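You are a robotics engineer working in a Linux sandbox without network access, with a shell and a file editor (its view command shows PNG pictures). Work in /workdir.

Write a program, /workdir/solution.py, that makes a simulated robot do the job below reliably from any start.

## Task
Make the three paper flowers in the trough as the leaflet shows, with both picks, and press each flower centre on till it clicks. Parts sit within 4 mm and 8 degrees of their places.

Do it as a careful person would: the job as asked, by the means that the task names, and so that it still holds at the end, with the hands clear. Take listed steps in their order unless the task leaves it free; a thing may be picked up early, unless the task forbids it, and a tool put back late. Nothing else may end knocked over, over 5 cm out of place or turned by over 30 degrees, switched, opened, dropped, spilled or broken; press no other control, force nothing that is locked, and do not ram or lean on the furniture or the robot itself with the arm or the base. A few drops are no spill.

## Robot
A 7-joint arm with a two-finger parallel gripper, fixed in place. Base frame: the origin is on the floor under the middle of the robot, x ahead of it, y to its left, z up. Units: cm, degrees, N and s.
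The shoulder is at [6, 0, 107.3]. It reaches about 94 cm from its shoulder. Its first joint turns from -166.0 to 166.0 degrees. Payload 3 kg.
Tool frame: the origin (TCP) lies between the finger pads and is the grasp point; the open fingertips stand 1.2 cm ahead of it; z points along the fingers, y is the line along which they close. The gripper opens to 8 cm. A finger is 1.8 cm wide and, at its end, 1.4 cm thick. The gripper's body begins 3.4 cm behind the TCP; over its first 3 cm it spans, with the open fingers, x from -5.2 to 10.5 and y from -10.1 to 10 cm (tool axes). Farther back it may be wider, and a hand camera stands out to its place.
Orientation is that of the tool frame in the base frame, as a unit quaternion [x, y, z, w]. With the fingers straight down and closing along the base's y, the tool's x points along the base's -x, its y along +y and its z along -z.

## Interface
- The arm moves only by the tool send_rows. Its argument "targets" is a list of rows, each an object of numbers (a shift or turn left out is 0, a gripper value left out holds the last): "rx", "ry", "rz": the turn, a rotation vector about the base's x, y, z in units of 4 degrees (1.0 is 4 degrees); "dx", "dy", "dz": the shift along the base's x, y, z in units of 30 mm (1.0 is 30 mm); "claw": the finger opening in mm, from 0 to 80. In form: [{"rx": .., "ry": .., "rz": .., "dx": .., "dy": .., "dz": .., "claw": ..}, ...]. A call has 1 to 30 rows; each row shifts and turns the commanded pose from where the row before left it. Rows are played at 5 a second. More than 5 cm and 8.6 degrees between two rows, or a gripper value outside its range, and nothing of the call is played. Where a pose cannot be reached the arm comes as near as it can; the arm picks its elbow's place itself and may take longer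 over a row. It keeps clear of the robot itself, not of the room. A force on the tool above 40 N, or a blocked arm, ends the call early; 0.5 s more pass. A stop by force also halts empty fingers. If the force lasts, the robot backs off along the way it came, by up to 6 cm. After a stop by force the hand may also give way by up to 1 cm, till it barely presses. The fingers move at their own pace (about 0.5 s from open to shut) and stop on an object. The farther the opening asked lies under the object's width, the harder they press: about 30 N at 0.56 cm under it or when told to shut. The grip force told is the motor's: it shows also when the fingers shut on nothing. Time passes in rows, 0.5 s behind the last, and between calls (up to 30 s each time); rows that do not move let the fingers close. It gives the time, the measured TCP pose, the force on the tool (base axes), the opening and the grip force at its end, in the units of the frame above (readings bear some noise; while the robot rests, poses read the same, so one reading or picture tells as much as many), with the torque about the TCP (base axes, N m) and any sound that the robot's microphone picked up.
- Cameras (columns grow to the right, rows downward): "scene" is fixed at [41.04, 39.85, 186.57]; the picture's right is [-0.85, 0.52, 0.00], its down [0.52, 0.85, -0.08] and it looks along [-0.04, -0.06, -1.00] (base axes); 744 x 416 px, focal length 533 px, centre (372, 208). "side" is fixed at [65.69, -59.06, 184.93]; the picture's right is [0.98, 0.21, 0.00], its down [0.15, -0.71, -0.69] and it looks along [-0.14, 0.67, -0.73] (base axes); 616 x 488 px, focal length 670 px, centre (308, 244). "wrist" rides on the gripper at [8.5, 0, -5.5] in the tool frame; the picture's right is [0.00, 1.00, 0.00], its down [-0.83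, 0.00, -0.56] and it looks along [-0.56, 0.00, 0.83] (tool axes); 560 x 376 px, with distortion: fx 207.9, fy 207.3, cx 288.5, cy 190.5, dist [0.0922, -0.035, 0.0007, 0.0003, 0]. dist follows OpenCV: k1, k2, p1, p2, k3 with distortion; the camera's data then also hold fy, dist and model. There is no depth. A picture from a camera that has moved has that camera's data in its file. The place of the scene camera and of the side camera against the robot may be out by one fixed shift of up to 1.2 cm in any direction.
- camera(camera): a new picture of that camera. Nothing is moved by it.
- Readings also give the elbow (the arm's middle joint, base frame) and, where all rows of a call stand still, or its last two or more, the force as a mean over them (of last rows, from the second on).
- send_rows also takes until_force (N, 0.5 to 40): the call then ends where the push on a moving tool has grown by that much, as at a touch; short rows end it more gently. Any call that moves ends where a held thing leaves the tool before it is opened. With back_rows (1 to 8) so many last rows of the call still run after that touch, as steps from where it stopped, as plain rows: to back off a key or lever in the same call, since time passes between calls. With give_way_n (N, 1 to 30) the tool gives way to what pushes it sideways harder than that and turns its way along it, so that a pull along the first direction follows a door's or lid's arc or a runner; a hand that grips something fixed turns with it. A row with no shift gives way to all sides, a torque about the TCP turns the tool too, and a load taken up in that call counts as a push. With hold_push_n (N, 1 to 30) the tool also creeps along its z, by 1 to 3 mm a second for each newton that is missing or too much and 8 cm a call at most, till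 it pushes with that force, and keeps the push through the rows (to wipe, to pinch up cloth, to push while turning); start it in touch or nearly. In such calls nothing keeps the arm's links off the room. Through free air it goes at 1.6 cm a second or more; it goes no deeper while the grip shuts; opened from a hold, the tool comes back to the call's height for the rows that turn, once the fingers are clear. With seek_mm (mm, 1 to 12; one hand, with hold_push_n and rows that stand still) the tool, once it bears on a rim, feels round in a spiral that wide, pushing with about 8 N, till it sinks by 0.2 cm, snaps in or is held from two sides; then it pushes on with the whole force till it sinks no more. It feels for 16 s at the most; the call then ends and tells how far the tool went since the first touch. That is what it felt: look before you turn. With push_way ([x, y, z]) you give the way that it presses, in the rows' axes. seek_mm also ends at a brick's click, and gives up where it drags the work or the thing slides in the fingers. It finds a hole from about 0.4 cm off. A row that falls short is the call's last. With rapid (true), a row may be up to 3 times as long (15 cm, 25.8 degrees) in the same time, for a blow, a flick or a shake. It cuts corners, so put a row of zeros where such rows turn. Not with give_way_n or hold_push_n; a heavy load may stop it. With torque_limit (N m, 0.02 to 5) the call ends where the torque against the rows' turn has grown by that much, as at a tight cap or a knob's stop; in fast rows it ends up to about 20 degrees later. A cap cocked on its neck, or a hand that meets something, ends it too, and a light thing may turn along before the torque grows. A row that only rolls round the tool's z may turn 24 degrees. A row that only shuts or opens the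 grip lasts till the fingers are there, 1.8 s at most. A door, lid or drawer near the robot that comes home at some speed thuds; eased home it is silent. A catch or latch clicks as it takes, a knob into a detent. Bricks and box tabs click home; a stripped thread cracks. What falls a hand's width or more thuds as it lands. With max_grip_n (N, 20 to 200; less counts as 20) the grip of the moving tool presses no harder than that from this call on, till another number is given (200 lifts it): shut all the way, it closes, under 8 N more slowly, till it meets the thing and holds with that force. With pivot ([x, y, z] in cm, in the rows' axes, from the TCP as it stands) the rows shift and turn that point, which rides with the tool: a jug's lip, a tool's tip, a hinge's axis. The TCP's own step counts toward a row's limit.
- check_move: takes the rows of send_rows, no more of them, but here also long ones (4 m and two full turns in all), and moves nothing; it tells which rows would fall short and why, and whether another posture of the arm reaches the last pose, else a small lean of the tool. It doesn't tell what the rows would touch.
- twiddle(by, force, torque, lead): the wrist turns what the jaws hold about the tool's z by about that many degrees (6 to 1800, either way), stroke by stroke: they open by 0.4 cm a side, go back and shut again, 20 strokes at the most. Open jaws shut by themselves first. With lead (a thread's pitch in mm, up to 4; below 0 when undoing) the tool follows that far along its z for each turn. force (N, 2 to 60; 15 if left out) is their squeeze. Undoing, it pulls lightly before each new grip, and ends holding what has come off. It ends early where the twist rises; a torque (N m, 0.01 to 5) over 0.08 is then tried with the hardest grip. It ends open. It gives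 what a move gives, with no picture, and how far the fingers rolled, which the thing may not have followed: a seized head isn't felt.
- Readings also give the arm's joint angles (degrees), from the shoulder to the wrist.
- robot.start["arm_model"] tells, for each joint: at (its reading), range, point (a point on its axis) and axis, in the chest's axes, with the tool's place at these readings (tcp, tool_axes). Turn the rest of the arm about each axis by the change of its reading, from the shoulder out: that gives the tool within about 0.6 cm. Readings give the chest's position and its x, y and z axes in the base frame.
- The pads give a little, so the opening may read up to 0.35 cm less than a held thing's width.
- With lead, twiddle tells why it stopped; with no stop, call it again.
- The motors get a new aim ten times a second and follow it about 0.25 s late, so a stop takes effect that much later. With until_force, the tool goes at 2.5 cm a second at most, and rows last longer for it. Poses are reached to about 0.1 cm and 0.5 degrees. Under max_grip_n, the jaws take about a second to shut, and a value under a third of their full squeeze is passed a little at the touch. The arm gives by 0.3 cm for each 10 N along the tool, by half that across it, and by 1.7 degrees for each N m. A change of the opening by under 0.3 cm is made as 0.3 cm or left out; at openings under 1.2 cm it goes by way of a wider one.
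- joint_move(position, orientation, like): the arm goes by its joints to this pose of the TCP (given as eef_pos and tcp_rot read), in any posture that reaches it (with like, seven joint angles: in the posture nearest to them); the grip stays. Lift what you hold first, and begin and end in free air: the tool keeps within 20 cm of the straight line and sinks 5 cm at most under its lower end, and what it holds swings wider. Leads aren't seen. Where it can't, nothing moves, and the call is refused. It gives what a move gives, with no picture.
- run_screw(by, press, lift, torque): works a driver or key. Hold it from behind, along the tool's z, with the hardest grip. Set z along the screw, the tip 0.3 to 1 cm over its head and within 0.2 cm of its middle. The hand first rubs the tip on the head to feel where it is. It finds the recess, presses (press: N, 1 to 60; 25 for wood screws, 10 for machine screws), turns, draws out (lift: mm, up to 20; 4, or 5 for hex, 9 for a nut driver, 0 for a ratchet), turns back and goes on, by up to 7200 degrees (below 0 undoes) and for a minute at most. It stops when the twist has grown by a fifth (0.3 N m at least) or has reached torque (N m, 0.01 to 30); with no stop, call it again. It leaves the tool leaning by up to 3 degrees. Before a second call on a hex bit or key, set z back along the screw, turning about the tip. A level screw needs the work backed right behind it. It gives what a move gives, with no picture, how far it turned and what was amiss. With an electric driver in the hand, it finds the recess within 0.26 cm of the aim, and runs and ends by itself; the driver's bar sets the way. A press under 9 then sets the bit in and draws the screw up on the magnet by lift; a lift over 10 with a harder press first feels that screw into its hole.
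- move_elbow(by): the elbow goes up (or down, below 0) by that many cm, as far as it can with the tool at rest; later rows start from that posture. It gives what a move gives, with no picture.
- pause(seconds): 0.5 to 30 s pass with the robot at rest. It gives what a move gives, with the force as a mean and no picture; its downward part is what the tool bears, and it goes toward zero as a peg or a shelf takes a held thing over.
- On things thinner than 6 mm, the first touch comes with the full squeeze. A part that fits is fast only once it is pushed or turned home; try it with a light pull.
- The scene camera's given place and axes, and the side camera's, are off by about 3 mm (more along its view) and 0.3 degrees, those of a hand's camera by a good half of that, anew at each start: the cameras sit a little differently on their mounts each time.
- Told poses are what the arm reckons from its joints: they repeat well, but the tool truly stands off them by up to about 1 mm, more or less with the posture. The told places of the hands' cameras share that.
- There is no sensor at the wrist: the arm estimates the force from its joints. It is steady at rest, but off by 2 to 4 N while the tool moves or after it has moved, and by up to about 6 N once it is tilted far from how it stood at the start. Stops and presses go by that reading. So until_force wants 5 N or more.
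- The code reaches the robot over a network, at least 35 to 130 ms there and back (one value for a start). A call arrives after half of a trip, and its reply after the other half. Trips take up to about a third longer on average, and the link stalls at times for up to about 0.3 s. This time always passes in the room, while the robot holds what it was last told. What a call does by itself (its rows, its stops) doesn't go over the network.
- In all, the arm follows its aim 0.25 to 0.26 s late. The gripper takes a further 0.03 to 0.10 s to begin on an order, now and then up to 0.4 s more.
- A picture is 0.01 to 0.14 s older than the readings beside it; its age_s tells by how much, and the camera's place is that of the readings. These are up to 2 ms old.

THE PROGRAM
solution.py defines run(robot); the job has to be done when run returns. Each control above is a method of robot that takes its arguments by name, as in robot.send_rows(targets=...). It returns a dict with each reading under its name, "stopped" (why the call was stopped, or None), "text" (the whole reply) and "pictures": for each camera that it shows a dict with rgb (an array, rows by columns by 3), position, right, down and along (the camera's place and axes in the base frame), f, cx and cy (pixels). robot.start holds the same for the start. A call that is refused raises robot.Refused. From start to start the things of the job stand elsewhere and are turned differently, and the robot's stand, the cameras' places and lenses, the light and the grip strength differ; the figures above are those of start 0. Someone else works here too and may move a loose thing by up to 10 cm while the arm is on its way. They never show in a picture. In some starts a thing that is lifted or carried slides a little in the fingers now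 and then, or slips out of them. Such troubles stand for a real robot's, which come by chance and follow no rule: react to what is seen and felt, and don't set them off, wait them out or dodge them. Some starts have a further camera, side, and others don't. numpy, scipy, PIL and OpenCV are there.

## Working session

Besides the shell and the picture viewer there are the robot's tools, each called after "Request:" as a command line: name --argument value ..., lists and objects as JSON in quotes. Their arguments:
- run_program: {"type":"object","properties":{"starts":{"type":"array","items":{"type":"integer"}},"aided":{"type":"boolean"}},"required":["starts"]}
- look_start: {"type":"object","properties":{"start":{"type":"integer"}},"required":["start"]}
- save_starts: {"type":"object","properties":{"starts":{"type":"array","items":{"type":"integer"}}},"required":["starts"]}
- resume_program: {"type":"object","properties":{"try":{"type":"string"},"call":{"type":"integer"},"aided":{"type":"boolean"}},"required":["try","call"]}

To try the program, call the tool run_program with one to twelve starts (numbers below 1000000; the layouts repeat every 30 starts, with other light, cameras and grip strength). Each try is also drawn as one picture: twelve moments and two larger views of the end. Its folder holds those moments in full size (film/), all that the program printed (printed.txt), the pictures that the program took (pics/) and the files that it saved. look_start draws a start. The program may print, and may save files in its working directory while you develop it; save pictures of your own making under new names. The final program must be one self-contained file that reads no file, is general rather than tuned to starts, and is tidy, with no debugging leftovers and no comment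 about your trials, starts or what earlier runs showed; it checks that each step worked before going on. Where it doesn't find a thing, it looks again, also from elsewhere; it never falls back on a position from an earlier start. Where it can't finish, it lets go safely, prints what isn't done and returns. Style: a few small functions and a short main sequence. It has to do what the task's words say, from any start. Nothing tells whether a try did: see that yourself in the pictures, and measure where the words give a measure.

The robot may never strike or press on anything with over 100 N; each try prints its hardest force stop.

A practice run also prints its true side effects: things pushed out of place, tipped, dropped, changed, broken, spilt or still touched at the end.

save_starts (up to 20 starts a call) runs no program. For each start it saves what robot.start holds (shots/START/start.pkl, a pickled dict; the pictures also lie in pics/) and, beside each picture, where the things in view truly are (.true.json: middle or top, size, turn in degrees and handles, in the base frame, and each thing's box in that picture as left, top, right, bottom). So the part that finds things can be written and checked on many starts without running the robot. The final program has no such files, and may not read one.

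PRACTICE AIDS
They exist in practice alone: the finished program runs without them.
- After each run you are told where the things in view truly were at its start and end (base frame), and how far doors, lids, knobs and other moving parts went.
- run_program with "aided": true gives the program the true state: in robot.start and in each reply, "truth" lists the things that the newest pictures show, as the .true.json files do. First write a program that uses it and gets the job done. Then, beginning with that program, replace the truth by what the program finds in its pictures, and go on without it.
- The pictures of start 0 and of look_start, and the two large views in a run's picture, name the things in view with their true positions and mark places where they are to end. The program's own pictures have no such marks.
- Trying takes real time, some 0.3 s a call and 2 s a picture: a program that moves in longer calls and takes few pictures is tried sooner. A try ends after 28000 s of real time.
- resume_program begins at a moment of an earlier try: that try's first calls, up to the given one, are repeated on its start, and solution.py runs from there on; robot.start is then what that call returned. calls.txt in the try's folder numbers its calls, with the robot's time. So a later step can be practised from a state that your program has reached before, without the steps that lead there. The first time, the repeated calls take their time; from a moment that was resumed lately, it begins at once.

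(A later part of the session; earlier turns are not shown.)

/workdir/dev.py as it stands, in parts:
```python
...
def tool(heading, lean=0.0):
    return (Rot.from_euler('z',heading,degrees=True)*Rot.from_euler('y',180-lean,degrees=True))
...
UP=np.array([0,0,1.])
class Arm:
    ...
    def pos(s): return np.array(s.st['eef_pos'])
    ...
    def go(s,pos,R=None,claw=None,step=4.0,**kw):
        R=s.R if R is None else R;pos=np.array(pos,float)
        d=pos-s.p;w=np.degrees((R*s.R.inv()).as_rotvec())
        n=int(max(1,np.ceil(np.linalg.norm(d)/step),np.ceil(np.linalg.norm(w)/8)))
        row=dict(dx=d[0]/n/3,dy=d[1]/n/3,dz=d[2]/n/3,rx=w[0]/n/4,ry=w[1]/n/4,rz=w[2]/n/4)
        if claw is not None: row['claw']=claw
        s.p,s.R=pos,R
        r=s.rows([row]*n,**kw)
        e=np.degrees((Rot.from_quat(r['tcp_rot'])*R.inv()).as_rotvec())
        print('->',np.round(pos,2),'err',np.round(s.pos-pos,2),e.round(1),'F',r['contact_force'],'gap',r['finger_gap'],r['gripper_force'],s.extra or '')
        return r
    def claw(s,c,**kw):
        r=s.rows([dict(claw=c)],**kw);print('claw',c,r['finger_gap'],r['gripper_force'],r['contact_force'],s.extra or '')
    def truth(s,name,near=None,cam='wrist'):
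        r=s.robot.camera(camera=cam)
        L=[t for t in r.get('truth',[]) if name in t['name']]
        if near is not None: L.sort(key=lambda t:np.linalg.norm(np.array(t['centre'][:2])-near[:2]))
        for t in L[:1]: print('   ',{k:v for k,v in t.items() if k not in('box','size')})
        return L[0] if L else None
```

```bash
cd /workdir; cut -c1-230 runs/007*/printed.txt | head -70; tail -1 runs/007*/calls.txt
```

```text
-> [ 40.  30. 102.] err [-0.03  0.07  0.01] [-0.   0.1  0. ] F [-1.5, 1.0, 1.1] gap 8.0 0.0 
-> [73.3  6.8 92. ] err [ 0.11  0.06 -0.08] [0.1 0.4 0. ] F [-1.1, 0.0, 0.7] gap 4.49 0.0 
-> [73.3  6.8 81. ] err [-0.02  0.1   0.03] [-0.   0.1 -0.1] F [-2.7, 0.4, 1.8] gap 4.49 0.0 
claw 15 2.49 17.6 [-2.9, 1.5, 1.7] 
-> [73.3  6.8 92. ] err [ 0.02 -0.02  0.01] [0.  0.3 0. ] F [0.0, 0.4, -0.4] gap 2.49 17.8 
-> [50.16 36.52 92.  ] err [ 0.12  0.02 -0.04] [-0.1 -0.1  0.2] F [-1.2, 1.0, -0.8] gap 2.49 17.1 
-> [50.16 36.52 85.7 ] err [ 0.05  0.04 -0.04] [-0.1  0.1 -0. ] F [0.3, 0.3, 1.5] gap 2.49 17.2 
    {'name': 'heart pick', 'centre': [50.1, 36.5, 83.0], 'yaw': -110.0, 'tilt': 1, 'foot_top_z': [80.2, 85.9]}
-> [50.16 36.52 85.  ] err [0.05 0.03 0.04] [-0.2  0.2 -0. ] F [-0.1, -0.5, 1.5] gap 2.49 17.4 
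-> [50.16 36.52 84.5 ] err [ 0.13  0.02 -0.01] [-0.2  0.2 -0. ] F [-2.4, 1.0, 1.7] gap 2.49 18.1 
-> [50.16 36.52 84.  ] err [ 0.13 -0.02 -0.01] [-0.2  0.2 -0. ] F [-1.9, 0.9, 1.9] gap 2.49 17.4 
-> [50.16 36.52 83.5 ] err [ 0.14 -0.01 -0.01] [-0.2  0.2 -0. ] F [-2.6, 1.6, 1.8] gap 2.49 17.7 
-> [50.16 36.52 81.  ] err [0.14 0.01 1.56] [-0.2  0.2 -0. ] F [-3.3, -0.8, 4.9] gap 2.49 17.3 ["stopped in row 6: the force on the tool changed by as much as was asked; the commanded pose now lies on the row's line, as far along 
    {'name': 'heart pick', 'centre': [50.2, 36.5, 80.0], 'yaw': -110.0, 'tilt': 1, 'foot_top_z': [77.1, 82.8]}
claw 45 4.49 0.0 [-2.4, 0.1, 1.9] 
-> [50.16 36.52 92.  ] err [-0.07 -0.01  0.08] [ 0.2 -0.3 -0.1] F [-1.8, -0.3, -0.9] gap 4.49 0.0 
    {'name': 'heart pick', 'centre': [50.2, 36.5, 80.0], 'yaw': -110.0, 'tilt': 0, 'foot_top_z': [77.1, 82.8]}
-> [68.  12.1 92. ] err [-0.08  0.2   0.02] [-0.  0.  0.] F [-1.8, 0.4, 0.0] gap 4.49 0.1 
-> [68.  12.1 81. ] err [-0.04  0.14  0.02] [-0.  0.  0.] F [-1.7, 1.5, 1.2] gap 4.49 0.1 
claw 15 2.67 17.2 [-2.0, 2.8, 0.5] 
-> [68.  12.1 92. ] err [-0.03  0.04  0.07] [-0.  0.  0.] F [-1.1, 1.5, 0.8] gap 2.67 17.3 
-> [47.59 29.48 92.  ] err [-0.1   0.06  0.07] [ 0.2 -0.4 -0. ] F [-0.3, 1.3, -0.3] gap 2.67 18.1 
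-> [47.59 29.48 85.7 ] err [-0.07  0.1  -0.02] [ 0.3 -0.3 -0. ] F [-0.8, 0.2, 1.5] gap 2.67 17.3 
    {'name': 'butterfly pick', 'centre': [47.5, 29.5, 83.0], 'yaw': -110.0, 'tilt': 3, 'foot_top_z': [80.2, 85.9]}
-> [47.59 29.48 85.  ] err [-0.09  0.04  0.02] [ 0.2 -0.2 -0. ] F [-1.1, 1.8, 0.4] gap 2.67 17.7 
-> [47.59 29.48 84.5 ] err [-0.09  0.11  0.06] [ 0.4 -0.3  0.1] F [-0.2, 2.4, 1.9] gap 2.67 17.1 
-> [47.59 29.48 84.  ] err [-0.01  0.08  0.03] [ 0.3 -0.2 -0. ] F [-1.9, 0.9, 1.8] gap 2.67 17.5 
-> [47.59 29.48 83.5 ] err [-0.03  0.05  0.22] [ 0.5 -0.4  0.1] F [-0.6, 2.0, 4.8] gap 2.67 17.5 
-> [47.59 29.48 81.  ] err [0.02 0.07 2.36] [ 0.3 -0.3 -0. ] F [0.0, 1.0, 2.1] gap 2.67 17.7 ["stopped in row 3: the force on the tool changed by as much as was asked; the commanded pose now lies on the row's line, as far along as
    {'name': 'butterfly pick', 'centre': [47.6, 29.5, 80.7], 'yaw': -110.0, 'tilt': 2, 'foot_top_z': [77.8, 83.6]}
claw 45 4.47 0.1 [0.2, 1.4, 0.8] 
-> [47.59 29.48 92.  ] err [-0.09 -0.04 -0.01] [-0.  -0.   0.1] F [0.0, 0.0, 0.5] gap 4.47 0.0 
    {'name': 'butterfly pick', 'centre': [47.6, 29.4, 80.0], 'yaw': -110.0, 'tilt': 0, 'foot_top_z': [77.1, 82.8]}
-> [77.1 15.6 96. ] err [-0.15  0.06 -0.07] [-0.2  0.2  0.3] F [-1.7, 0.5, 0.4] gap 2.99 0.0 
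-> [77.1 15.6 81.9] err [-0.06  0.01  0.09] [-0.3 -0.   0.1] F [-0.8, 0.7, 0.6] gap 2.99 0.1 
claw 0 0.61 18.6 [-0.3, 1.3, 0.4] 
-> [77.1 15.6 98. ] err [-0.1   0.   -0.04] [-0.4  0.1  0.1] F [-0.9, 0.9, 0.9] gap 0.61 18.1 
-> [53.93 39.14 98.  ] err [-0.06  0.01 -0.02] [-0.1  0.1  0.1] F [-0.4, -0.2, 0.5] gap 0.61 18.0 
-> [53.93 39.14 86.6 ] err [-0.01  0.01  0.04] [0.  0.1 0.2] F [-1.9, 1.7, 0.5] gap 0.61 18.1 
    {'name': 'short stem', 'centre': [54.1, 39.1, 84.6], 'yaw': -75.0, 'tilt': 0, 'foot_top_z': [80.2, 89.0]}
-> [53.93 39.14 85.9 ] err [-0.01  0.05  0.02] [-0.1  0.1  0.2] F [-0.5, -1.0, 0.9] gap 0.61 18.3 
-> [53.93 39.14 85.4 ] err [-0.01  0.06 -0.01] [-0.1  0.1  0.2] F [-1.0, -0.2, 1.6] gap 0.61 18.7 
-> [53.93 39.14 84.9 ] err [0.02 0.06 0.01] [-0.1  0.1  0.2] F [-1.3, 0.3, 1.9] gap 0.61 18.8 
-> [53.93 39.14 81.4 ] err [-0.01  0.04  2.22] [-0.2  0.2  0.2] F [-1.9, -0.4, 2.0] gap 0.58 18.1 ["stopped in row 8: the force on the tool changed by as much as was asked; the commanded pose now lies on the row's line, as far alo
    {'name': 'short stem', 'centre': [54.0, 39.1, 81.6], 'yaw': -71.0, 'tilt': 2, 'foot_top_z': [77.2, 86.1]}
claw 30 2.99 0.1 [-1.3, 0.3, 1.4] 
-> [53.93 39.14 96.  ] err [-0.08  0.04  0.03] [0. 0. 0.] F [-0.4, -0.1, 0.4] gap 2.99 0.0 
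    {'name': 'short stem', 'centre': [53.9, 39.1, 81.5], 'yaw': -71.0, 'tilt': 0, 'foot_top_z': [77.1, 85.9]}
-> [81.7 11.  96. ] err [-0.05  0.05  0.14] [ 0.2  0.1 -0.2] F [-0.7, 1.4, 0.0] gap 2.99 0.0 
-> [81.7 11.  84.9] err [0.05 0.08 0.06] [-0.   0.1 -0.4] F [0.5, -0.8, -0.4] gap 2.99 0.0 
claw 0 0.61 18.5 [-1.1, 0.8, -1.6] 
-> [81.7 11.  98. ] err [-0.05  0.06  0.03] [-0.   0.2 -0. ] F [-1.2, 1.3, 0.1] gap 0.61 18.6 
-> [51.36 32.09 98.  ] err [0.02 0.09 0.01] [ 0.1 -0.2 -0.2] F [-1.0, 0.6, 0.3] gap 0.61 18.9 
-> [51.36 32.09 89.6 ] err [ 0.07  0.07 -0.01] [ 0.1 -0.2 -0.2] F [-0.5, 1.7, 0.1] gap 0.61 18.0 
    {'name': 'long stem', 'centre': [51.5, 32.1, 86.1], 'yaw': -75.0, 'tilt': 1, 'foot_top_z': [80.2, 92.0]}
-> [51.36 32.09 88.9 ] err [-0.01  0.07 -0.02] [ 0.1 -0.2 -0.2] F [-2.5, 0.9, 1.1] gap 0.61 18.5 
-> [51.36 32.09 88.4 ] err [-0.    0.08 -0.02] [ 0.1 -0.2 -0.2] F [-0.6, 1.1, 0.4] gap 0.61 18.1 
-> [51.36 32.09 87.9 ] err [-0.    0.07 -0.01] [ 0.1 -0.2 -0.2] F [-0.5, 0.0, 0.8] gap 0.61 18.1 
-> [51.36 32.09 84.4 ] err [0.06 0.07 2.1 ] [ 0.1 -0.2 -0.2] F [-1.2, 1.2, 2.7] gap 0.61 18.2 ["stopped in row 7: the force on the tool changed by as much as was asked; the commanded pose now lies on the row's line, as far along a
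    {'name': 'long stem', 'centre': [51.5, 32.1, 83.0], 'yaw': -73.0, 'tilt': 1, 'foot_top_z': [77.1, 88.9]}
claw 30 2.99 0.0 [-1.1, 1.2, 2.2] 
-> [51.36 32.09 96.  ] err [-0.05 -0.    0.03] [0. 0. 0.] F [0.8, 1.3, -0.2] gap 2.99 0.0 
    {'name': 'long stem', 'centre': [51.3, 32.0, 83.0], 'yaw': -73.0, 'tilt': 0, 'foot_top_z': [77.1, 88.9]}
-> [72.6 20.2 96. ] err [-0.06  0.06 -0.01] [ 0.1  0.5 -0.1] F [-1.5, -0.1, 1.2] gap 2.99 0.1 
-> [72.6 20.2 83.4] err [-0.04  0.    0.03] [-0.2  0.1 -0.1] F [-1.9, 1.4, -0.1] gap 2.99 0.0 
claw 0 0.61 18.4 [-1.1, 1.3, 1.0] 
-> [72.6 20.2 98. ] err [-0.1  -0.02 -0.05] [-0.4  0.2 -0. ] F [-0.2, 1.6, -1.2] gap 0.61 18.1 
-> [48.8  25.05 98.  ] err [-0.13  0.02 -0.02] [0.2 0.2 0.2] F [0.2, 1.9, 0.0] gap 0.61 18.4 
-> [48.8  25.05 88.1 ] err [-0.02 -0.02  0.04] [0.2 0.1 0.2] F [-2.1, 1.3, 0.1] gap 0.61 18.2 
    {'name': 'medium stem', 'centre': [48.8, 25.0, 85.4], 'yaw': -74.0, 'tilt': 0, 'foot_top_z': [80.3, 90.6]}
79 95.0 s camera
```

```bash
cd /workdir; cat > solution.py <<'E'
import sys; sys.path.insert(0,'/workdir')
from dev import *
def run(robot):
    robot.start=robot.send_rows(targets=[dict(dx=0)])
    a=Arm(robot)
    S=[np.array(p) for p in ([53.9,39.1,0],[51.33,32.05,0],[48.8,25.0,0])];TOP=[85.9,88.9,87.4]
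    for s,top,p,h0,h1 in zip(S,TOP,([26.1,41.4,0],[20.2,47.5,0],[14.3,53.7,0]),(-56,-41,154),(-90,-90,90)):
        p=np.array(p)
        a.go(p+UP*96,tool(h0),claw=35);a.go(p+UP*77.6);a.truth('leaf',p);a.claw(0,max_grip_n=20);a.go(p+UP*96)
        a.go(s+UP*96,tool(h1));a.go(s+UP*(top+1.3+.5));a.truth('leaf',s)
        a.go(s+UP*max(82.45,top-3.1),step=.25,until_force=6);a.truth('leaf',s)
        a.claw(25);a.truth('leaf',s);a.go(s+UP*96);a.truth('leaf',s);a.truth('stem',s)
    for k,P,H,W in ((0,([32.8,59.7,0],[26.9,65.8,0],[38.8,53.5,0]),(-80,-20,52),(56,56,54)),(1,([32.2,47.3,0],[26.3,53.4,0],[20.5,59.5,0]),(-80,-20,52),(40,40,39))):
      for s,top,p,h1,w in zip(S,TOP,P,H,W):
        p=np.array(p)
        a.go(p+UP*96,tool(44),claw=w+12);a.go(p+UP*78);a.truth('ring',p);a.claw(w-5,max_grip_n=20);a.go(p+UP*96)
        a.go(s+UP*96,tool(h1));a.go(s+UP*(top+1.7+.5));a.truth('ring',s)
        a.go(s+UP*(top-2.4+.8*k+1.7+.1),step=.2,until_force=6);a.truth('ring',s)
        a.claw(w+10);a.go(s+UP*96);a.truth('large' if k==0 else 'small',s);a.truth('stem',s)
    p=np.array([59.8,3,0]);s=S[0];top=TOP[0]
    a.go(p+UP*96,tool(0),claw=35);a.go(p+UP*77.0);a.truth('centre',p);a.claw(0,max_grip_n=30);a.go(p+UP*96)
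    a.go(s+UP*96,tool(-80));a.go(s+UP*(top+1.5+.5));a.truth('centre',s)
    for i in range(10):
        a.go(a.p-UP*.2,step=.2);a.truth('centre',s)
    a.claw(25);a.go(s+UP*96);a.truth('centre',s);a.truth('trough')
E
```

```text
(no output)
```

Request:
resume_program --try "runs/007_start0" --call 79 --aided true

```text
start 0: the program ran to its end; ended at 277 s after 162 calls; force stops 0; side effects: none; picture: runs/008_start0/film.png
truly, at the start (base frame, cm): flower trough middle [50.8, 32.3, 77.4], turned -110.0 degrees; short stem middle [77.1, 15.6, 79.9], turned -45.0 degrees; leaf pair middle [26.1, 41.4, 76.7], turned -56.0 degrees; large petal ring middle [32.8, 59.7, 76.9], turned -46.0 degrees; small petal ring middle [32.2, 47.3, 76.8], turned -46.0 degrees; long stem middle [81.7, 11.0, 81.4], turned -45.0 degrees; leaf pair middle [20.2, 47.5, 76.7], turned -41.0 degrees; large petal ring middle [26.9, 65.8, 76.9], turned -46.0 degrees; small petal ring middle [26.3, 53.4, 76.8], turned -46.0 degrees; medium stem middle [72.6, 20.2, 80.6], turned -45.0 degrees; leaf pair middle [14.3, 53.7, 76.7], turned -26.0 degrees; large petal ring middle [38.8, 53.5, 76.9], turned -46.0 degrees; small petal ring middle [20.5, 59.5, 76.8], turned -46.0 degrees; heart pick middle [73.3, 6.8, 78.3], turned -45.0 degrees; butterfly pick middle [68.0, 12.1, 78.3], turned -45.0 degrees; flower centre middle [59.8, 3.0, 76.3], turned 115.0 degrees
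truly, at the end (base frame, cm): flower trough middle [50.8, 32.3, 77.4], turned -110.0 degrees; short stem middle [53.9, 39.1, 81.5], turned -70.0 degrees; leaf pair middle [53.9, 39.1, 81.5], turned -90.0 degrees; large petal ring middle [32.8, 59.7, 76.9], turned -46.0 degrees; small petal ring middle [32.2, 47.3, 76.8], turned -46.0 degrees; long stem middle [51.4, 32.1, 83.0], turned -73.0 degrees; leaf pair middle [51.4, 32.1, 81.5], turned -90.0 degrees; large petal ring middle [26.9, 65.8, 76.9], turned -46.0 degrees; small petal ring middle [26.3, 53.4, 76.8], turned -46.0 degrees; medium stem middle [48.8, 25.0, 82.2], turned -69.0 degrees; leaf pair middle [14.3, 53.7, 76.7], turned -26.0 degrees; large petal ring middle [38.8, 53.5, 76.9], turned -46.0 degrees; small petal ring middle [20.5, 59.5, 76.8], turned -46.0 degrees; heart pick middle [50.2, 36.5, 79.9], turned -110.0 degrees; butterfly pick middle [47.6, 29.4, 79.9], turned -110.0 degrees; flower centre middle [59.8, 3.0, 76.3], turned 115.0 degrees
 'yaw': 115.0, 'tilt': 0, 'foot_top_z': [75.5, 77.1]}
-> [53.9 39.1 87.7] err [-8.33 -6.3  40.11] [ -0.    0.3 -41.4] F [-0.5, 1.6, 2.9] gap 0.0 23.6 
    {'name': 'flower centre', 'centre': [59.8, 3.0, 76.3], 'yaw': 115.0, 'tilt': 0, 'foot_top_z': [75.5, 77.1]}
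-> [53.9 39.1 87.5] err [-8.34 -6.31 40.07] [ -0.    0.3 -41.5] F [-1.1, 1.8, 2.1] gap 0.0 23.2 
    {'name': 'flower centre', 'centre': [59.8, 3.0, 76.3], 'yaw': 115.0, 'tilt': 0, 'foot_top_z': [75.5, 77.1]}
-> [53.9 39.1 87.3] err [-8.34 -6.35 40.15] [  0.1   0.3 -41.5] F [-0.8, 1.9, 2.8] gap 0.0 23.2 
    {'name': 'flower centre', 'centre': [59.8, 3.0, 76.3], 'yaw': 115.0, 'tilt': 0, 'foot_top_z': [75.5, 77.1]}
-> [53.9 39.1 87.1] err [-8.32 -6.34 40.07] [ -0.    0.3 -41.5] F [0.6, 1.3, 2.4] gap 0.0 23.4 
    {'name': 'flower centre', 'centre': [59.8, 3.0, 76.3], 'yaw': 115.0, 'tilt': 0, 'foot_top_z': [75.5, 77.1]}
-> [53.9 39.1 86.9] err [-8.33 -6.35 40.1 ] [ -0.    0.3 -41.4] F [0.2, 0.3, 1.8] gap 0.0 23.3 
    {'name': 'flower centre', 'centre': [59.8, 3.0, 76.3], 'yaw': 115.0, 'tilt': 0, 'foot_top_z': [75.5, 77.1]}
-> [53.9 39.1 86.7] err [-8.34 -6.34 40.05] [ -0.    0.3 -41.4] F [-0.8, 1.4, 1.6] gap 0.0 23.3 
    {'name': 'flower centre', 'centre': [59.8, 3.0, 76.3], 'yaw': 115.0, 'tilt': 0, 'foot_top_z': [75.5, 77.1]}
-> [53.9 39.1 86.5] err [-8.34 -6.33 40.15] [ -0.    0.3 -41.4] F [-1.0, 0.9, 1.2] gap 0.0 23.1 
    {'name': 'flower centre', 'centre': [59.8, 3.0, 76.3], 'yaw': 115.0, 'tilt': 0, 'foot_top_z': [75.5, 77.1]}
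-> [53.9 39.1 86.3] err [-8.33 -6.34 40.1 ] [  0.1   0.3 -41.5] F [-1.0, 1.1, 1.5] gap 0.0 23.2 
    {'name': 'flower centre', 'centre': [59.8, 3.0, 76.3], 'yaw': 115.0, 'tilt': 0, 'foot_top_z': [75.5, 77.1]}
-> [53.9 39.1 86.1] err [-8.35 -6.33 40.1 ] [  0.1   0.3 -41.4] F [-1.6, 0.5, 1.5] gap 0.0 24.1 
    {'name': 'flower centre', 'centre': [59.8, 3.0, 76.3], 'yaw': 115.0, 'tilt': 0, 'foot_top_z': [75.5, 77.1]}
-> [53.9 39.1 85.9] err [-8.33 -6.31 40.11] [  0.1   0.3 -41.4] F [-1.0, 0.7, 1.8] gap 0.0 23.2 
    {'name': 'flower centre', 'centre': [59.8, 3.0, 76.3], 'yaw': 115.0, 'tilt': 0, 'foot_top_z': [75.5, 77.1]}
claw 25 2.49 0.1 [-1.0, 0.6, 1.8] 
-> [53.9 39.1 96. ] err [-8.38 -6.29 40.12] [ -0.1   0.2 -41.4] F [-1.6, 2.1, 0.1] gap 2.49 0.0 
    {'name': 'flower centre', 'centre': [59.8, 3.0, 76.3], 'yaw': 115.0, 'tilt': 0, 'foot_top_z': [75.5, 77.1]}
    {'name': 'flower trough', 'centre': [50.8, 32.3, 77.4], 'yaw': -110.0, 'tilt': 0, 'foot_top_z': [75.0, 79.9]}
```

```bash
cd /workdir; cut -c1-190 runs/008*/printed.txt | grep -v ' 96\. *\]' | sed "s/'foot_top_z'/z/;s/'centre'://;s/'name'://" | head -125; tail -1 runs/008*/calls.txt
```

```text
-> [26.1 41.4 77.6] err [0.01 0.02 0.02] [-0.2 -0.1  0.1] F [0.3, 0.8, 1.7] gap 3.51 0.0 
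    { 'leaf pair',  [26.1, 41.4, 76.7], 'yaw': -56.0, 'tilt': 0, z: [76.3, 77.2]}
claw 0 1.33 18.8 [0.2, 0.8, 1.4] 
-> [53.9 39.1 87.7] err [ 0.01 -0.01  0.17] [0.1 0.1 0.2] F [-1.4, 1.9, -0.6] gap 1.33 19.0 
    { 'leaf pair',  [53.9, 39.1, 87.0], 'yaw': -90.0, 'tilt': 0, z: [86.5, 87.4]}
-> [53.9 39.1 82.8] err [0.   0.06 0.2 ] [0.1 0.1 0.2] F [-2.1, -0.4, 2.2] gap 1.33 18.8 
    { 'leaf pair',  [53.9, 39.2, 82.1], 'yaw': -90.0, 'tilt': 0, z: [81.7, 82.6]}
claw 25 2.52 0.1 [-2.1, -0.4, 2.1] 
    { 'leaf pair',  [53.9, 39.1, 81.5], 'yaw': -90.0, 'tilt': 0, z: [81.1, 82.0]}
    { 'leaf pair',  [53.9, 39.1, 81.5], 'yaw': -90.0, 'tilt': 0, z: [81.1, 82.0]}
    { 'short stem',  [53.9, 39.1, 81.5], 'yaw': -70.0, 'tilt': 0, z: [77.1, 85.9]}
-> [20.2 47.5 77.6] err [ 0.   -0.03  0.2 ] [-0.  -0.1  0. ] F [-0.5, 0.9, 0.1] gap 3.54 0.1 
    { 'leaf pair',  [20.2, 47.5, 76.7], 'yaw': -41.0, 'tilt': 0, z: [76.3, 77.2]}
claw 0 1.3 19.0 [-0.3, 1.0, 0.1] 
-> [51.33 32.05 90.7 ] err [0.04 0.02 0.16] [-0.1 -0.1 -0. ] F [-1.0, 0.6, 1.0] gap 1.3 18.5 
    { 'leaf pair',  [51.4, 32.1, 89.8], 'yaw': -90.0, 'tilt': 0, z: [89.4, 90.3]}
-> [51.33 32.05 85.8 ] err [0.03 0.01 0.31] [-0.2 -0.1 -0. ] F [-1.4, 1.4, 1.6] gap 1.3 18.1 
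    { 'leaf pair',  [51.4, 32.1, 85.0], 'yaw': -90.0, 'tilt': 0, z: [84.6, 85.5]}
claw 25 2.52 0.0 [-1.4, 1.4, 1.6] 
    { 'leaf pair',  [51.4, 32.1, 81.5], 'yaw': -90.0, 'tilt': 0, z: [81.1, 82.0]}
    { 'leaf pair',  [51.4, 32.1, 81.5], 'yaw': -90.0, 'tilt': 0, z: [81.1, 82.0]}
    { 'long stem',  [51.4, 32.1, 83.0], 'yaw': -73.0, 'tilt': 0, z: [77.1, 88.9]}
-> [14.3 53.7 77.6] err [ 27.32 -16.29   7.65] [ 0.6 -0.  85.9] F [-2.0, 1.0, 0.9] gap 3.51 0.0 ['out of reach, approached as far as the arm can: row 4 (row 4: joint 2, 7 at its end (1 is at
    { 'leaf pair',  [14.3, 53.7, 76.7], 'yaw': -26.0, 'tilt': 0, z: [76.3, 77.2]}
claw 0 0.0 16.7 [-2.1, 1.0, 0.8] 
-> [48.8 25.  89.2] err [-2.33  8.11  7.79] [1.000e-01 1.000e-01 1.421e+02] F [-0.1, 2.4, 2.2] gap 0.0 16.2 
    { 'leaf pair',  [51.4, 32.1, 81.5], 'yaw': -90.0, 'tilt': 0, z: [81.1, 82.0]}
-> [48.8 25.  84.3] err [-2.34  8.11 12.53] [1.00e-01 1.00e-01 1.42e+02] F [-0.6, 1.9, 2.0] gap 0.0 16.7 ['out of reach, approached as far as the arm can: row 2 (row 2: joint 2, 7 at its end
    { 'leaf pair',  [51.4, 32.1, 81.5], 'yaw': -90.0, 'tilt': 0, z: [81.1, 82.0]}
claw 25 2.49 0.1 [-0.6, 2.1, 1.9] 
    { 'leaf pair',  [51.4, 32.1, 81.5], 'yaw': -90.0, 'tilt': 0, z: [81.1, 82.0]}
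    { 'leaf pair',  [51.4, 32.1, 81.5], 'yaw': -90.0, 'tilt': 0, z: [81.1, 82.0]}
    { 'medium stem',  [48.8, 25.0, 82.2], 'yaw': -69.0, 'tilt': 0, z: [77.1, 87.4]}
-> [32.8 59.7 78. ] err [ 13.26 -26.07  24.38] [  -0.5    0.4 -171.9] F [-0.9, 1.0, 0.6] gap 6.79 0.0 ['out of reach, approached as far as the arm can: row 2 (row 2: joint 2, 7 at its end (1
    { 'large petal ring',  [32.8, 59.7, 76.9], 'yaw': -46.0, 'tilt': 0, z: [76.3, 77.4]}
claw 51 5.1 0.0 [-0.5, 0.3, 0.4] 
-> [53.9 39.1 88.1] err [-7.42 -5.96 24.44] [  0.1   0.3 -50.3] F [-2.1, -0.8, 0.5] gap 5.1 0.2 
    { 'large petal ring',  [38.8, 53.5, 76.9], 'yaw': -46.0, 'tilt': 0, z: [76.3, 77.4]}
-> [53.9 39.1 85.3] err [-7.45 -5.97 24.49] [  0.2   0.2 -49.8] F [-1.4, 0.8, 1.9] gap 5.1 0.0 
    { 'large petal ring',  [38.8, 53.5, 76.9], 'yaw': -46.0, 'tilt': 0, z: [76.3, 77.4]}
claw 66 6.58 0.1 [-0.8, 0.8, 1.3] 
    { 'large petal ring',  [38.8, 53.5, 76.9], 'yaw': -46.0, 'tilt': 0, z: [76.3, 77.4]}
    { 'short stem',  [53.9, 39.1, 81.5], 'yaw': -70.0, 'tilt': 0, z: [77.1, 85.9]}
-> [26.9 65.8 78. ] err [-7.34 -5.88 29.03] [ -0.1  -0.3 -50.5] F [-0.7, 0.5, -0.3] gap 6.9 0.0 ["out of reach, approached as far as the arm can: row 4 (row 4: the arm would meet the robot's
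    { 'large petal ring',  [26.9, 65.8, 76.9], 'yaw': -46.0, 'tilt': 0, z: [76.3, 77.4]}
claw 51 4.99 0.1 [-0.6, 0.7, 0.1] 
-> [51.33 32.05 91.1 ] err [-7.4  -5.96 29.07] [ -0.4   0.3 -50.4] F [-1.5, -0.2, 2.0] gap 4.99 0.0 
    { 'small petal ring',  [32.2, 47.3, 76.8], 'yaw': -46.0, 'tilt': 0, z: [76.3, 77.3]}
-> [51.33 32.05 88.3 ] err [-7.36 -5.92 29.03] [ -0.4   0.3 -50.4] F [-0.2, 0.6, 1.4] gap 4.99 0.1 
    { 'small petal ring',  [32.2, 47.3, 76.8], 'yaw': -46.0, 'tilt': 0, z: [76.3, 77.3]}
claw 66 6.58 0.0 [-0.3, 0.6, 1.3] 
    { 'large petal ring',  [38.8, 53.5, 76.9], 'yaw': -46.0, 'tilt': 0, z: [76.3, 77.4]}
    { 'long stem',  [51.4, 32.1, 83.0], 'yaw': -73.0, 'tilt': 0, z: [77.1, 88.9]}
-> [38.8 53.5 78. ] err [-7.29 -6.01 29.02] [ -0.2  -0.4 -50.3] F [0.4, 2.3, 0.8] gap 6.58 0.1 
    { 'large petal ring',  [38.8, 53.5, 76.9], 'yaw': -46.0, 'tilt': 0, z: [76.3, 77.4]}
claw 49 4.9 0.0 [-0.7, 2.6, 0.5] 
-> [48.8 25.  89.6] err [-7.33 -5.97 28.98] [ -0.2  -0.1 -50.7] F [-1.5, 0.8, 1.6] gap 4.9 0.0 
    { 'small petal ring',  [32.2, 47.3, 76.8], 'yaw': -46.0, 'tilt': 0, z: [76.3, 77.3]}
-> [48.8 25.  86.8] err [-7.33 -5.95 28.94] [ -0.3  -0.3 -50.6] F [-0.8, 1.3, 1.3] gap 4.9 0.0 
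    { 'small petal ring',  [32.2, 47.3, 76.8], 'yaw': -46.0, 'tilt': 0, z: [76.3, 77.3]}
claw 64 6.41 0.0 [-1.3, 0.8, 0.1] 
    { 'large petal ring',  [38.8, 53.5, 76.9], 'yaw': -46.0, 'tilt': 0, z: [76.3, 77.4]}
    { 'medium stem',  [48.8, 25.0, 82.2], 'yaw': -69.0, 'tilt': 0, z: [77.1, 87.4]}
-> [32.2 47.3 78. ] err [-7.3 -5.9 37. ] [ -0.4  -0.2 -50.4] F [-0.9, 1.7, 0.7] gap 5.19 0.0 ["out of reach, approached as far as the arm can: row 3 (row 3: the arm would meet the robot's bo
    { 'small petal ring',  [32.2, 47.3, 76.8], 'yaw': -46.0, 'tilt': 0, z: [76.3, 77.3]}
claw 35 3.51 0.1 [-0.9, 1.7, 0.5] 
-> [53.9 39.1 88.1] err [-8.53 -5.45 37.07] [  0.3   0.4 -43.4] F [-1.5, 0.6, 0.7] gap 3.51 0.0 
    { 'large petal ring',  [38.8, 53.5, 76.9], 'yaw': -46.0, 'tilt': 0, z: [76.3, 77.4]}
-> [53.9 39.1 86.1] err [-8.51 -5.47 37.06] [  0.3   0.4 -43.5] F [-1.2, 2.0, 0.2] gap 3.51 0.1 
    { 'large petal ring',  [38.8, 53.5, 76.9], 'yaw': -46.0, 'tilt': 0, z: [76.3, 77.4]}
claw 50 4.99 0.0 [-1.3, 1.8, 0.1] 
    { 'small petal ring',  [32.2, 47.3, 76.8], 'yaw': -46.0, 'tilt': 0, z: [76.3, 77.3]}
    { 'short stem',  [53.9, 39.1, 81.5], 'yaw': -70.0, 'tilt': 0, z: [77.1, 85.9]}
-> [26.3 53.4 78. ] err [-8.36 -5.52 40.13] [ -0.2  -0.1 -43.5] F [-2.0, 1.6, -0.5] gap 5.31 0.0 ["out of reach, approached as far as the arm can: row 5 (row 5: the arm would meet the robot'
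    { 'small petal ring',  [26.3, 53.4, 76.8], 'yaw': -46.0, 'tilt': 0, z: [76.3, 77.3]}
claw 35 3.51 0.2 [-2.1, 1.8, -0.5] 
-> [51.33 32.05 91.1 ] err [-8.44 -5.48 40.09] [ -0.2   0.2 -43.6] F [-2.3, 1.1, 0.4] gap 3.51 0.1 
    { 'small petal ring',  [32.2, 47.3, 76.8], 'yaw': -46.0, 'tilt': 0, z: [76.3, 77.3]}
-> [51.33 32.05 89.1 ] err [-8.42 -5.46 40.07] [ -0.2   0.2 -43.6] F [-0.8, 1.0, 1.6] gap 3.51 0.0 
    { 'small petal ring',  [32.2, 47.3, 76.8], 'yaw': -46.0, 'tilt': 0, z: [76.3, 77.3]}
claw 50 4.99 0.1 [-0.9, 1.2, 1.4] 
    { 'small petal ring',  [32.2, 47.3, 76.8], 'yaw': -46.0, 'tilt': 0, z: [76.3, 77.3]}
    { 'long stem',  [51.4, 32.1, 83.0], 'yaw': -73.0, 'tilt': 0, z: [77.1, 88.9]}
-> [20.5 59.5 78. ] err [-8.34 -5.45 40.14] [ -0.3  -0.4 -43.4] F [-2.5, 0.8, 0.0] gap 4.99 0.0 
    { 'small petal ring',  [20.5, 59.5, 76.8], 'yaw': -46.0, 'tilt': 0, z: [76.3, 77.3]}
claw 34 3.42 0.0 [-3.1, 0.7, 0.3] 
-> [48.8 25.  89.6] err [-8.43 -5.48 40.08] [ -0.3  -0.2 -43.5] F [-1.4, -0.2, 0.1] gap 3.42 0.1 
    { 'small petal ring',  [32.2, 47.3, 76.8], 'yaw': -46.0, 'tilt': 0, z: [76.3, 77.3]}
-> [48.8 25.  87.6] err [-8.32 -5.47 40.13] [ -0.3  -0.2 -43.5] F [-1.9, 1.4, 2.3] gap 3.42 0.1 
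    { 'small petal ring',  [32.2, 47.3, 76.8], 'yaw': -46.0, 'tilt': 0, z: [76.3, 77.3]}
claw 49 4.93 0.0 [-1.5, 1.4, 1.6] 
    { 'small petal ring',  [32.2, 47.3, 76.8], 'yaw': -46.0, 'tilt': 0, z: [76.3, 77.3]}
    { 'medium stem',  [48.8, 25.0, 82.2], 'yaw': -69.0, 'tilt': 0, z: [77.1, 87.4]}
-> [59.8  3.  77. ] err [-8.45 -5.48 40.07] [ -0.5   0.2 -43.4] F [-1.0, 1.5, 2.3] gap 3.48 0.0 
    { 'flower centre',  [59.8, 3.0, 76.3], 'yaw': 115.0, 'tilt': 0, z: [75.5, 77.1]}
claw 0 0.0 23.4 [-1.0, 1.5, 2.1] 
-> [53.9 39.1 87.9] err [-8.37 -6.32 40.15] [ -0.    0.3 -41.5] F [-0.6, 2.1, 1.7] gap 0.0 23.5 
    { 'flower centre',  [59.8, 3.0, 76.3], 'yaw': 115.0, 'tilt': 0, z: [75.5, 77.1]}
-> [53.9 39.1 87.7] err [-8.33 -6.3  40.11] [ -0.    0.3 -41.4] F [-0.5, 1.6, 2.9] gap 0.0 23.6 
    { 'flower centre',  [59.8, 3.0, 76.3], 'yaw': 115.0, 'tilt': 0, z: [75.5, 77.1]}
-> [53.9 39.1 87.5] err [-8.34 -6.31 40.07] [ -0.    0.3 -41.5] F [-1.1, 1.8, 2.1] gap 0.0 23.2 
    { 'flower centre',  [59.8, 3.0, 76.3], 'yaw': 115.0, 'tilt': 0, z: [75.5, 77.1]}
-> [53.9 39.1 87.3] err [-8.34 -6.35 40.15] [  0.1   0.3 -41.5] F [-0.8, 1.9, 2.8] gap 0.0 23.2 
    { 'flower centre',  [59.8, 3.0, 76.3], 'yaw': 115.0, 'tilt': 0, z: [75.5, 77.1]}
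-> [53.9 39.1 87.1] err [-8.32 -6.34 40.07] [ -0.    0.3 -41.5] F [0.6, 1.3, 2.4] gap 0.0 23.4 
    { 'flower centre',  [59.8, 3.0, 76.3], 'yaw': 115.0, 'tilt': 0, z: [75.5, 77.1]}
-> [53.9 39.1 86.9] err [-8.33 -6.35 40.1 ] [ -0.    0.3 -41.4] F [0.2, 0.3, 1.8] gap 0.0 23.3 
    { 'flower centre',  [59.8, 3.0, 76.3], 'yaw': 115.0, 'tilt': 0, z: [75.5, 77.1]}
-> [53.9 39.1 86.7] err [-8.34 -6.34 40.05] [ -0.    0.3 -41.4] F [-0.8, 1.4, 1.6] gap 0.0 23.3 
    { 'flower centre',  [59.8, 3.0, 76.3], 'yaw': 115.0, 'tilt': 0, z: [75.5, 77.1]}
-> [53.9 39.1 86.5] err [-8.34 -6.33 40.15] [ -0.    0.3 -41.4] F [-1.0, 0.9, 1.2] gap 0.0 23.1 
    { 'flower centre',  [59.8, 3.0, 76.3], 'yaw': 115.0, 'tilt': 0, z: [75.5, 77.1]}
-> [53.9 39.1 86.3] err [-8.33 -6.34 40.1 ] [  0.1   0.3 -41.5] F [-1.0, 1.1, 1.5] gap 0.0 23.2 
    { 'flower centre',  [59.8, 3.0, 76.3], 'yaw': 115.0, 'tilt': 0, z: [75.5, 77.1]}
-> [53.9 39.1 86.1] err [-8.35 -6.33 40.1 ] [  0.1   0.3 -41.4] F [-1.6, 0.5, 1.5] gap 0.0 24.1 
    { 'flower centre',  [59.8, 3.0, 76.3], 'yaw': 115.0, 'tilt': 0, z: [75.5, 77.1]}
-> [53.9 39.1 85.9] err [-8.33 -6.31 40.11] [  0.1   0.3 -41.4] F [-1.0, 0.7, 1.8] gap 0.0 23.2 
    { 'flower centre',  [59.8, 3.0, 76.3], 'yaw': 115.0, 'tilt': 0, z: [75.5, 77.1]}
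claw 25 2.49 0.1 [-1.0, 0.6, 1.8] 
    { 'flower centre',  [59.8, 3.0, 76.3], 'yaw': 115.0, 'tilt': 0, z: [75.5, 77.1]}
    { 'flower trough',  [50.8, 32.3, 77.4], 'yaw': -110.0, 'tilt': 0, z: [75.0, 79.9]}
241 277.1 s camera
```

```bash
cd /workdir; python3 - <<'E'
s=open('dev.py').read()
s=s.replace("R=s.R if R is None else R;pos=np.array(pos,float)","""R=s.R if R is None else R;pos=np.array(pos,float)
        if not kw.pop('mid',0):
            def hd(R,p):
                y=R.as_matrix()[:,1];h=np.degrees(np.arctan2(y[1],y[0]))-90;r=np.degrees(np.arctan2(p[1],p[0]-6))
                return (h-r+135)%360-135+r
            h0,h1=hd(s.R,s.p),hd(R,pos)
            if abs(h1-h0)>150: s.go((s.p+pos)/2,tool((h0+h1)/2),mid=1)""")
s=s.replace("print('   ',{k:v for k,v in t.items() if k not in('box','size')})","print('   ',t['name'],t['centre'],t['yaw'],t['tilt'],t['foot_top_z'])")
s=s.replace("print('->',np.round","if pos[2]<95 or s.extra: print('->',np.round")
open('dev.py','w').write(s)
s=open('solution.py').read()
s=s.replace("a=Arm(robot)","a=Arm(robot);a.p=a.p-UP*.15")
s=s.replace("(-56,-41,154)","(-56,-41,-26)").replace("(-90,-90,90)","(-90,90,90)")
open('solution.py','w').write(s)
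E
```

```text
(no output)
```

Request:
resume_program --try "runs/007_start0" --call 79 --aided true

```text
start 0: the program ran to its end; ended at 283 s after 162 calls; force stops 0; side effects: flowers outer broken; flowers outer broken; picture: runs/009_start0/film.png
truly, at the start (base frame, cm): flower trough middle [50.8, 32.3, 77.4], turned -110.0 degrees; short stem middle [77.1, 15.6, 79.9], turned -45.0 degrees; leaf pair middle [26.1, 41.4, 76.7], turned -56.0 degrees; large petal ring middle [32.8, 59.7, 76.9], turned -46.0 degrees; small petal ring middle [32.2, 47.3, 76.8], turned -46.0 degrees; long stem middle [81.7, 11.0, 81.4], turned -45.0 degrees; leaf pair middle [20.2, 47.5, 76.7], turned -41.0 degrees; large petal ring middle [26.9, 65.8, 76.9], turned -46.0 degrees; small petal ring middle [26.3, 53.4, 76.8], turned -46.0 degrees; medium stem middle [72.6, 20.2, 80.6], turned -45.0 degrees; leaf pair middle [14.3, 53.7, 76.7], turned -26.0 degrees; large petal ring middle [38.8, 53.5, 76.9], turned -46.0 degrees; small petal ring middle [20.5, 59.5, 76.8], turned -46.0 degrees; heart pick middle [73.3, 6.8, 78.3], turned -45.0 degrees; butterfly pick middle [68.0, 12.1, 78.3], turned -45.0 degrees; flower centre middle [59.8, 3.0, 76.3], turned 115.0 degrees
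truly, at the end (base frame, cm): flower trough middle [50.8, 32.3, 77.4], turned -110.0 degrees; short stem middle [53.9, 39.1, 81.5], turned -71.0 degrees; leaf pair middle [53.9, 39.1, 81.5], turned -90.0 degrees; large petal ring middle [32.8, 59.6, 76.9], turned -46.0 degrees; small petal ring middle [53.9, 39.1, 83.9], turned -168.0 degrees; long stem middle [51.4, 32.1, 83.0], turned -73.0 degrees; leaf pair middle [51.4, 32.1, 81.5], turned 87.0 degrees; large petal ring middle [26.9, 65.7, 76.9], turned -46.0 degrees; small petal ring middle [51.4, 32.1, 86.9], turned -111.0 degrees; medium stem middle [48.8, 25.0, 82.2], turned -69.0 degrees; leaf pair middle [48.8, 25.0, 81.5], turned 90.0 degrees; large petal ring middle [48.9, 25.0, 85.4], turned -39.0 degrees; small petal ring middle [48.9, 24.9, 86.2], turned -38.0 degrees; heart pick middle [50.2, 36.5, 79.9], turned -110.0 degrees; butterfly pick middle [47.6, 29.4, 79.9], turned -110.0 degrees; flower centre middle [53.9, 39.1, 86.0], turned 34.0 degrees
0 [76.3, 77.3]
claw 34 3.54 7.7 [-2.5, 1.2, 0.7] 
-> [48.8 25.  89.6] err [ 0.24  0.01 -0.03] [-0.2  0.1 -0. ] F [-1.7, 0.6, 0.9] gap 3.54 7.9 
    large petal ring [48.9, 25.0, 85.4] -39.0 3 [84.7, 86.1]
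-> [48.8 25.  87.6] err [ 0.18  0.06 -0.02] [-0.1 -0.1 -0. ] F [0.2, 1.0, 1.5] gap 3.54 7.0 
    large petal ring [48.8, 24.9, 85.4] -39.0 3 [84.7, 86.1]
claw 49 4.93 0.0 [0.2, 0.9, 1.4] 
    small petal ring [48.9, 24.9, 86.2] -38.0 2 [85.6, 86.8]
    medium stem [48.8, 25.0, 82.2] -69.0 0 [77.1, 87.4]
-> [59.8  3.  77. ] err [0.19 0.08 0.02] [-0.2  0.   0.2] F [-0.2, 1.2, 0.0] gap 3.45 0.0 
    flower centre [59.8, 3.0, 76.3] 115.0 0 [75.5, 77.1]
claw 0 1.45 30.6 [0.7, 0.8, 0.4] 
-> [53.9 39.1 87.9] err [ 0.1   0.04 -0.04] [-0.1 -0.1 -0. ] F [-1.4, -0.8, 0.8] gap 1.45 29.9 
    flower centre [54.0, 39.3, 87.2] 34.0 0 [86.4, 88.0]
-> [53.9 39.1 87.7] err [0.1  0.03 0.03] [-0.2 -0.  -0. ] F [-1.7, 0.1, 0.9] gap 1.45 30.0 
    flower centre [54.0, 39.3, 87.1] 34.0 0 [86.2, 87.9]
-> [53.9 39.1 87.5] err [ 0.11  0.04 -0.04] [-0.2 -0.  -0. ] F [-0.8, 0.5, 0.5] gap 1.45 29.9 
    flower centre [54.0, 39.3, 86.8] 34.0 0 [86.0, 87.6]
-> [53.9 39.1 87.3] err [ 0.08  0.03 -0.07] [-0.1 -0.1 -0. ] F [-1.1, 0.7, 1.9] gap 1.45 30.6 
    flower centre [54.0, 39.3, 86.6] 34.0 0 [85.8, 87.4]
-> [53.9 39.1 87.1] err [0.13 0.04 0.03] [-0.1 -0.1 -0. ] F [-1.2, 0.2, 1.2] gap 1.45 29.7 
    flower centre [54.0, 39.3, 86.5] 34.0 0 [85.6, 87.3]
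-> [53.9 39.1 86.9] err [ 0.11  0.05 -0.01] [-0.1 -0.1 -0. ] F [-0.6, 1.2, 0.5] gap 1.45 29.9 
    flower centre [54.0, 39.3, 86.2] 34.0 0 [85.4, 87.1]
-> [53.9 39.1 86.7] err [ 0.11  0.04 -0.04] [-0.1 -0.1 -0. ] F [-0.5, 0.7, 1.1] gap 1.45 29.8 
    flower centre [54.0, 39.3, 86.0] 34.0 0 [85.2, 86.8]
-> [53.9 39.1 86.5] err [0.11 0.05 0.11] [-0.1 -0.1 -0. ] F [-0.6, 1.2, 2.7] gap 1.45 29.9 
    flower centre [54.0, 39.3, 86.0] 34.0 0 [85.1, 86.8]
-> [53.9 39.1 86.3] err [0.17 0.1  0.27] [-0.1 -0.1 -0. ] F [-0.8, 0.8, 7.1] gap 1.45 30.0 
    flower centre [54.1, 39.3, 85.9] 34.0 0 [85.1, 86.7]
-> [53.9 39.1 86.1] err [0.17 0.06 0.46] [ 0.  -0.2 -0. ] F [-1.2, 1.4, 8.5] gap 1.45 29.9 
    flower centre [54.1, 39.3, 85.9] 34.0 0 [85.1, 86.7]
-> [53.9 39.1 85.9] err [0.22 0.12 0.64] [ 0.  -0.3 -0. ] F [-1.4, 1.1, 12.2] gap 1.45 30.4 
    flower centre [54.1, 39.4, 85.9] 34.0 0 [85.1, 86.7]
claw 25 2.44 0.0 [-0.4, 1.5, -0.5] 
    flower centre [53.9, 39.1, 86.0] 34.0 0 [85.1, 86.8]
    flower trough [50.8, 32.3, 77.4] -110.0 0 [75.0, 79.9]
```

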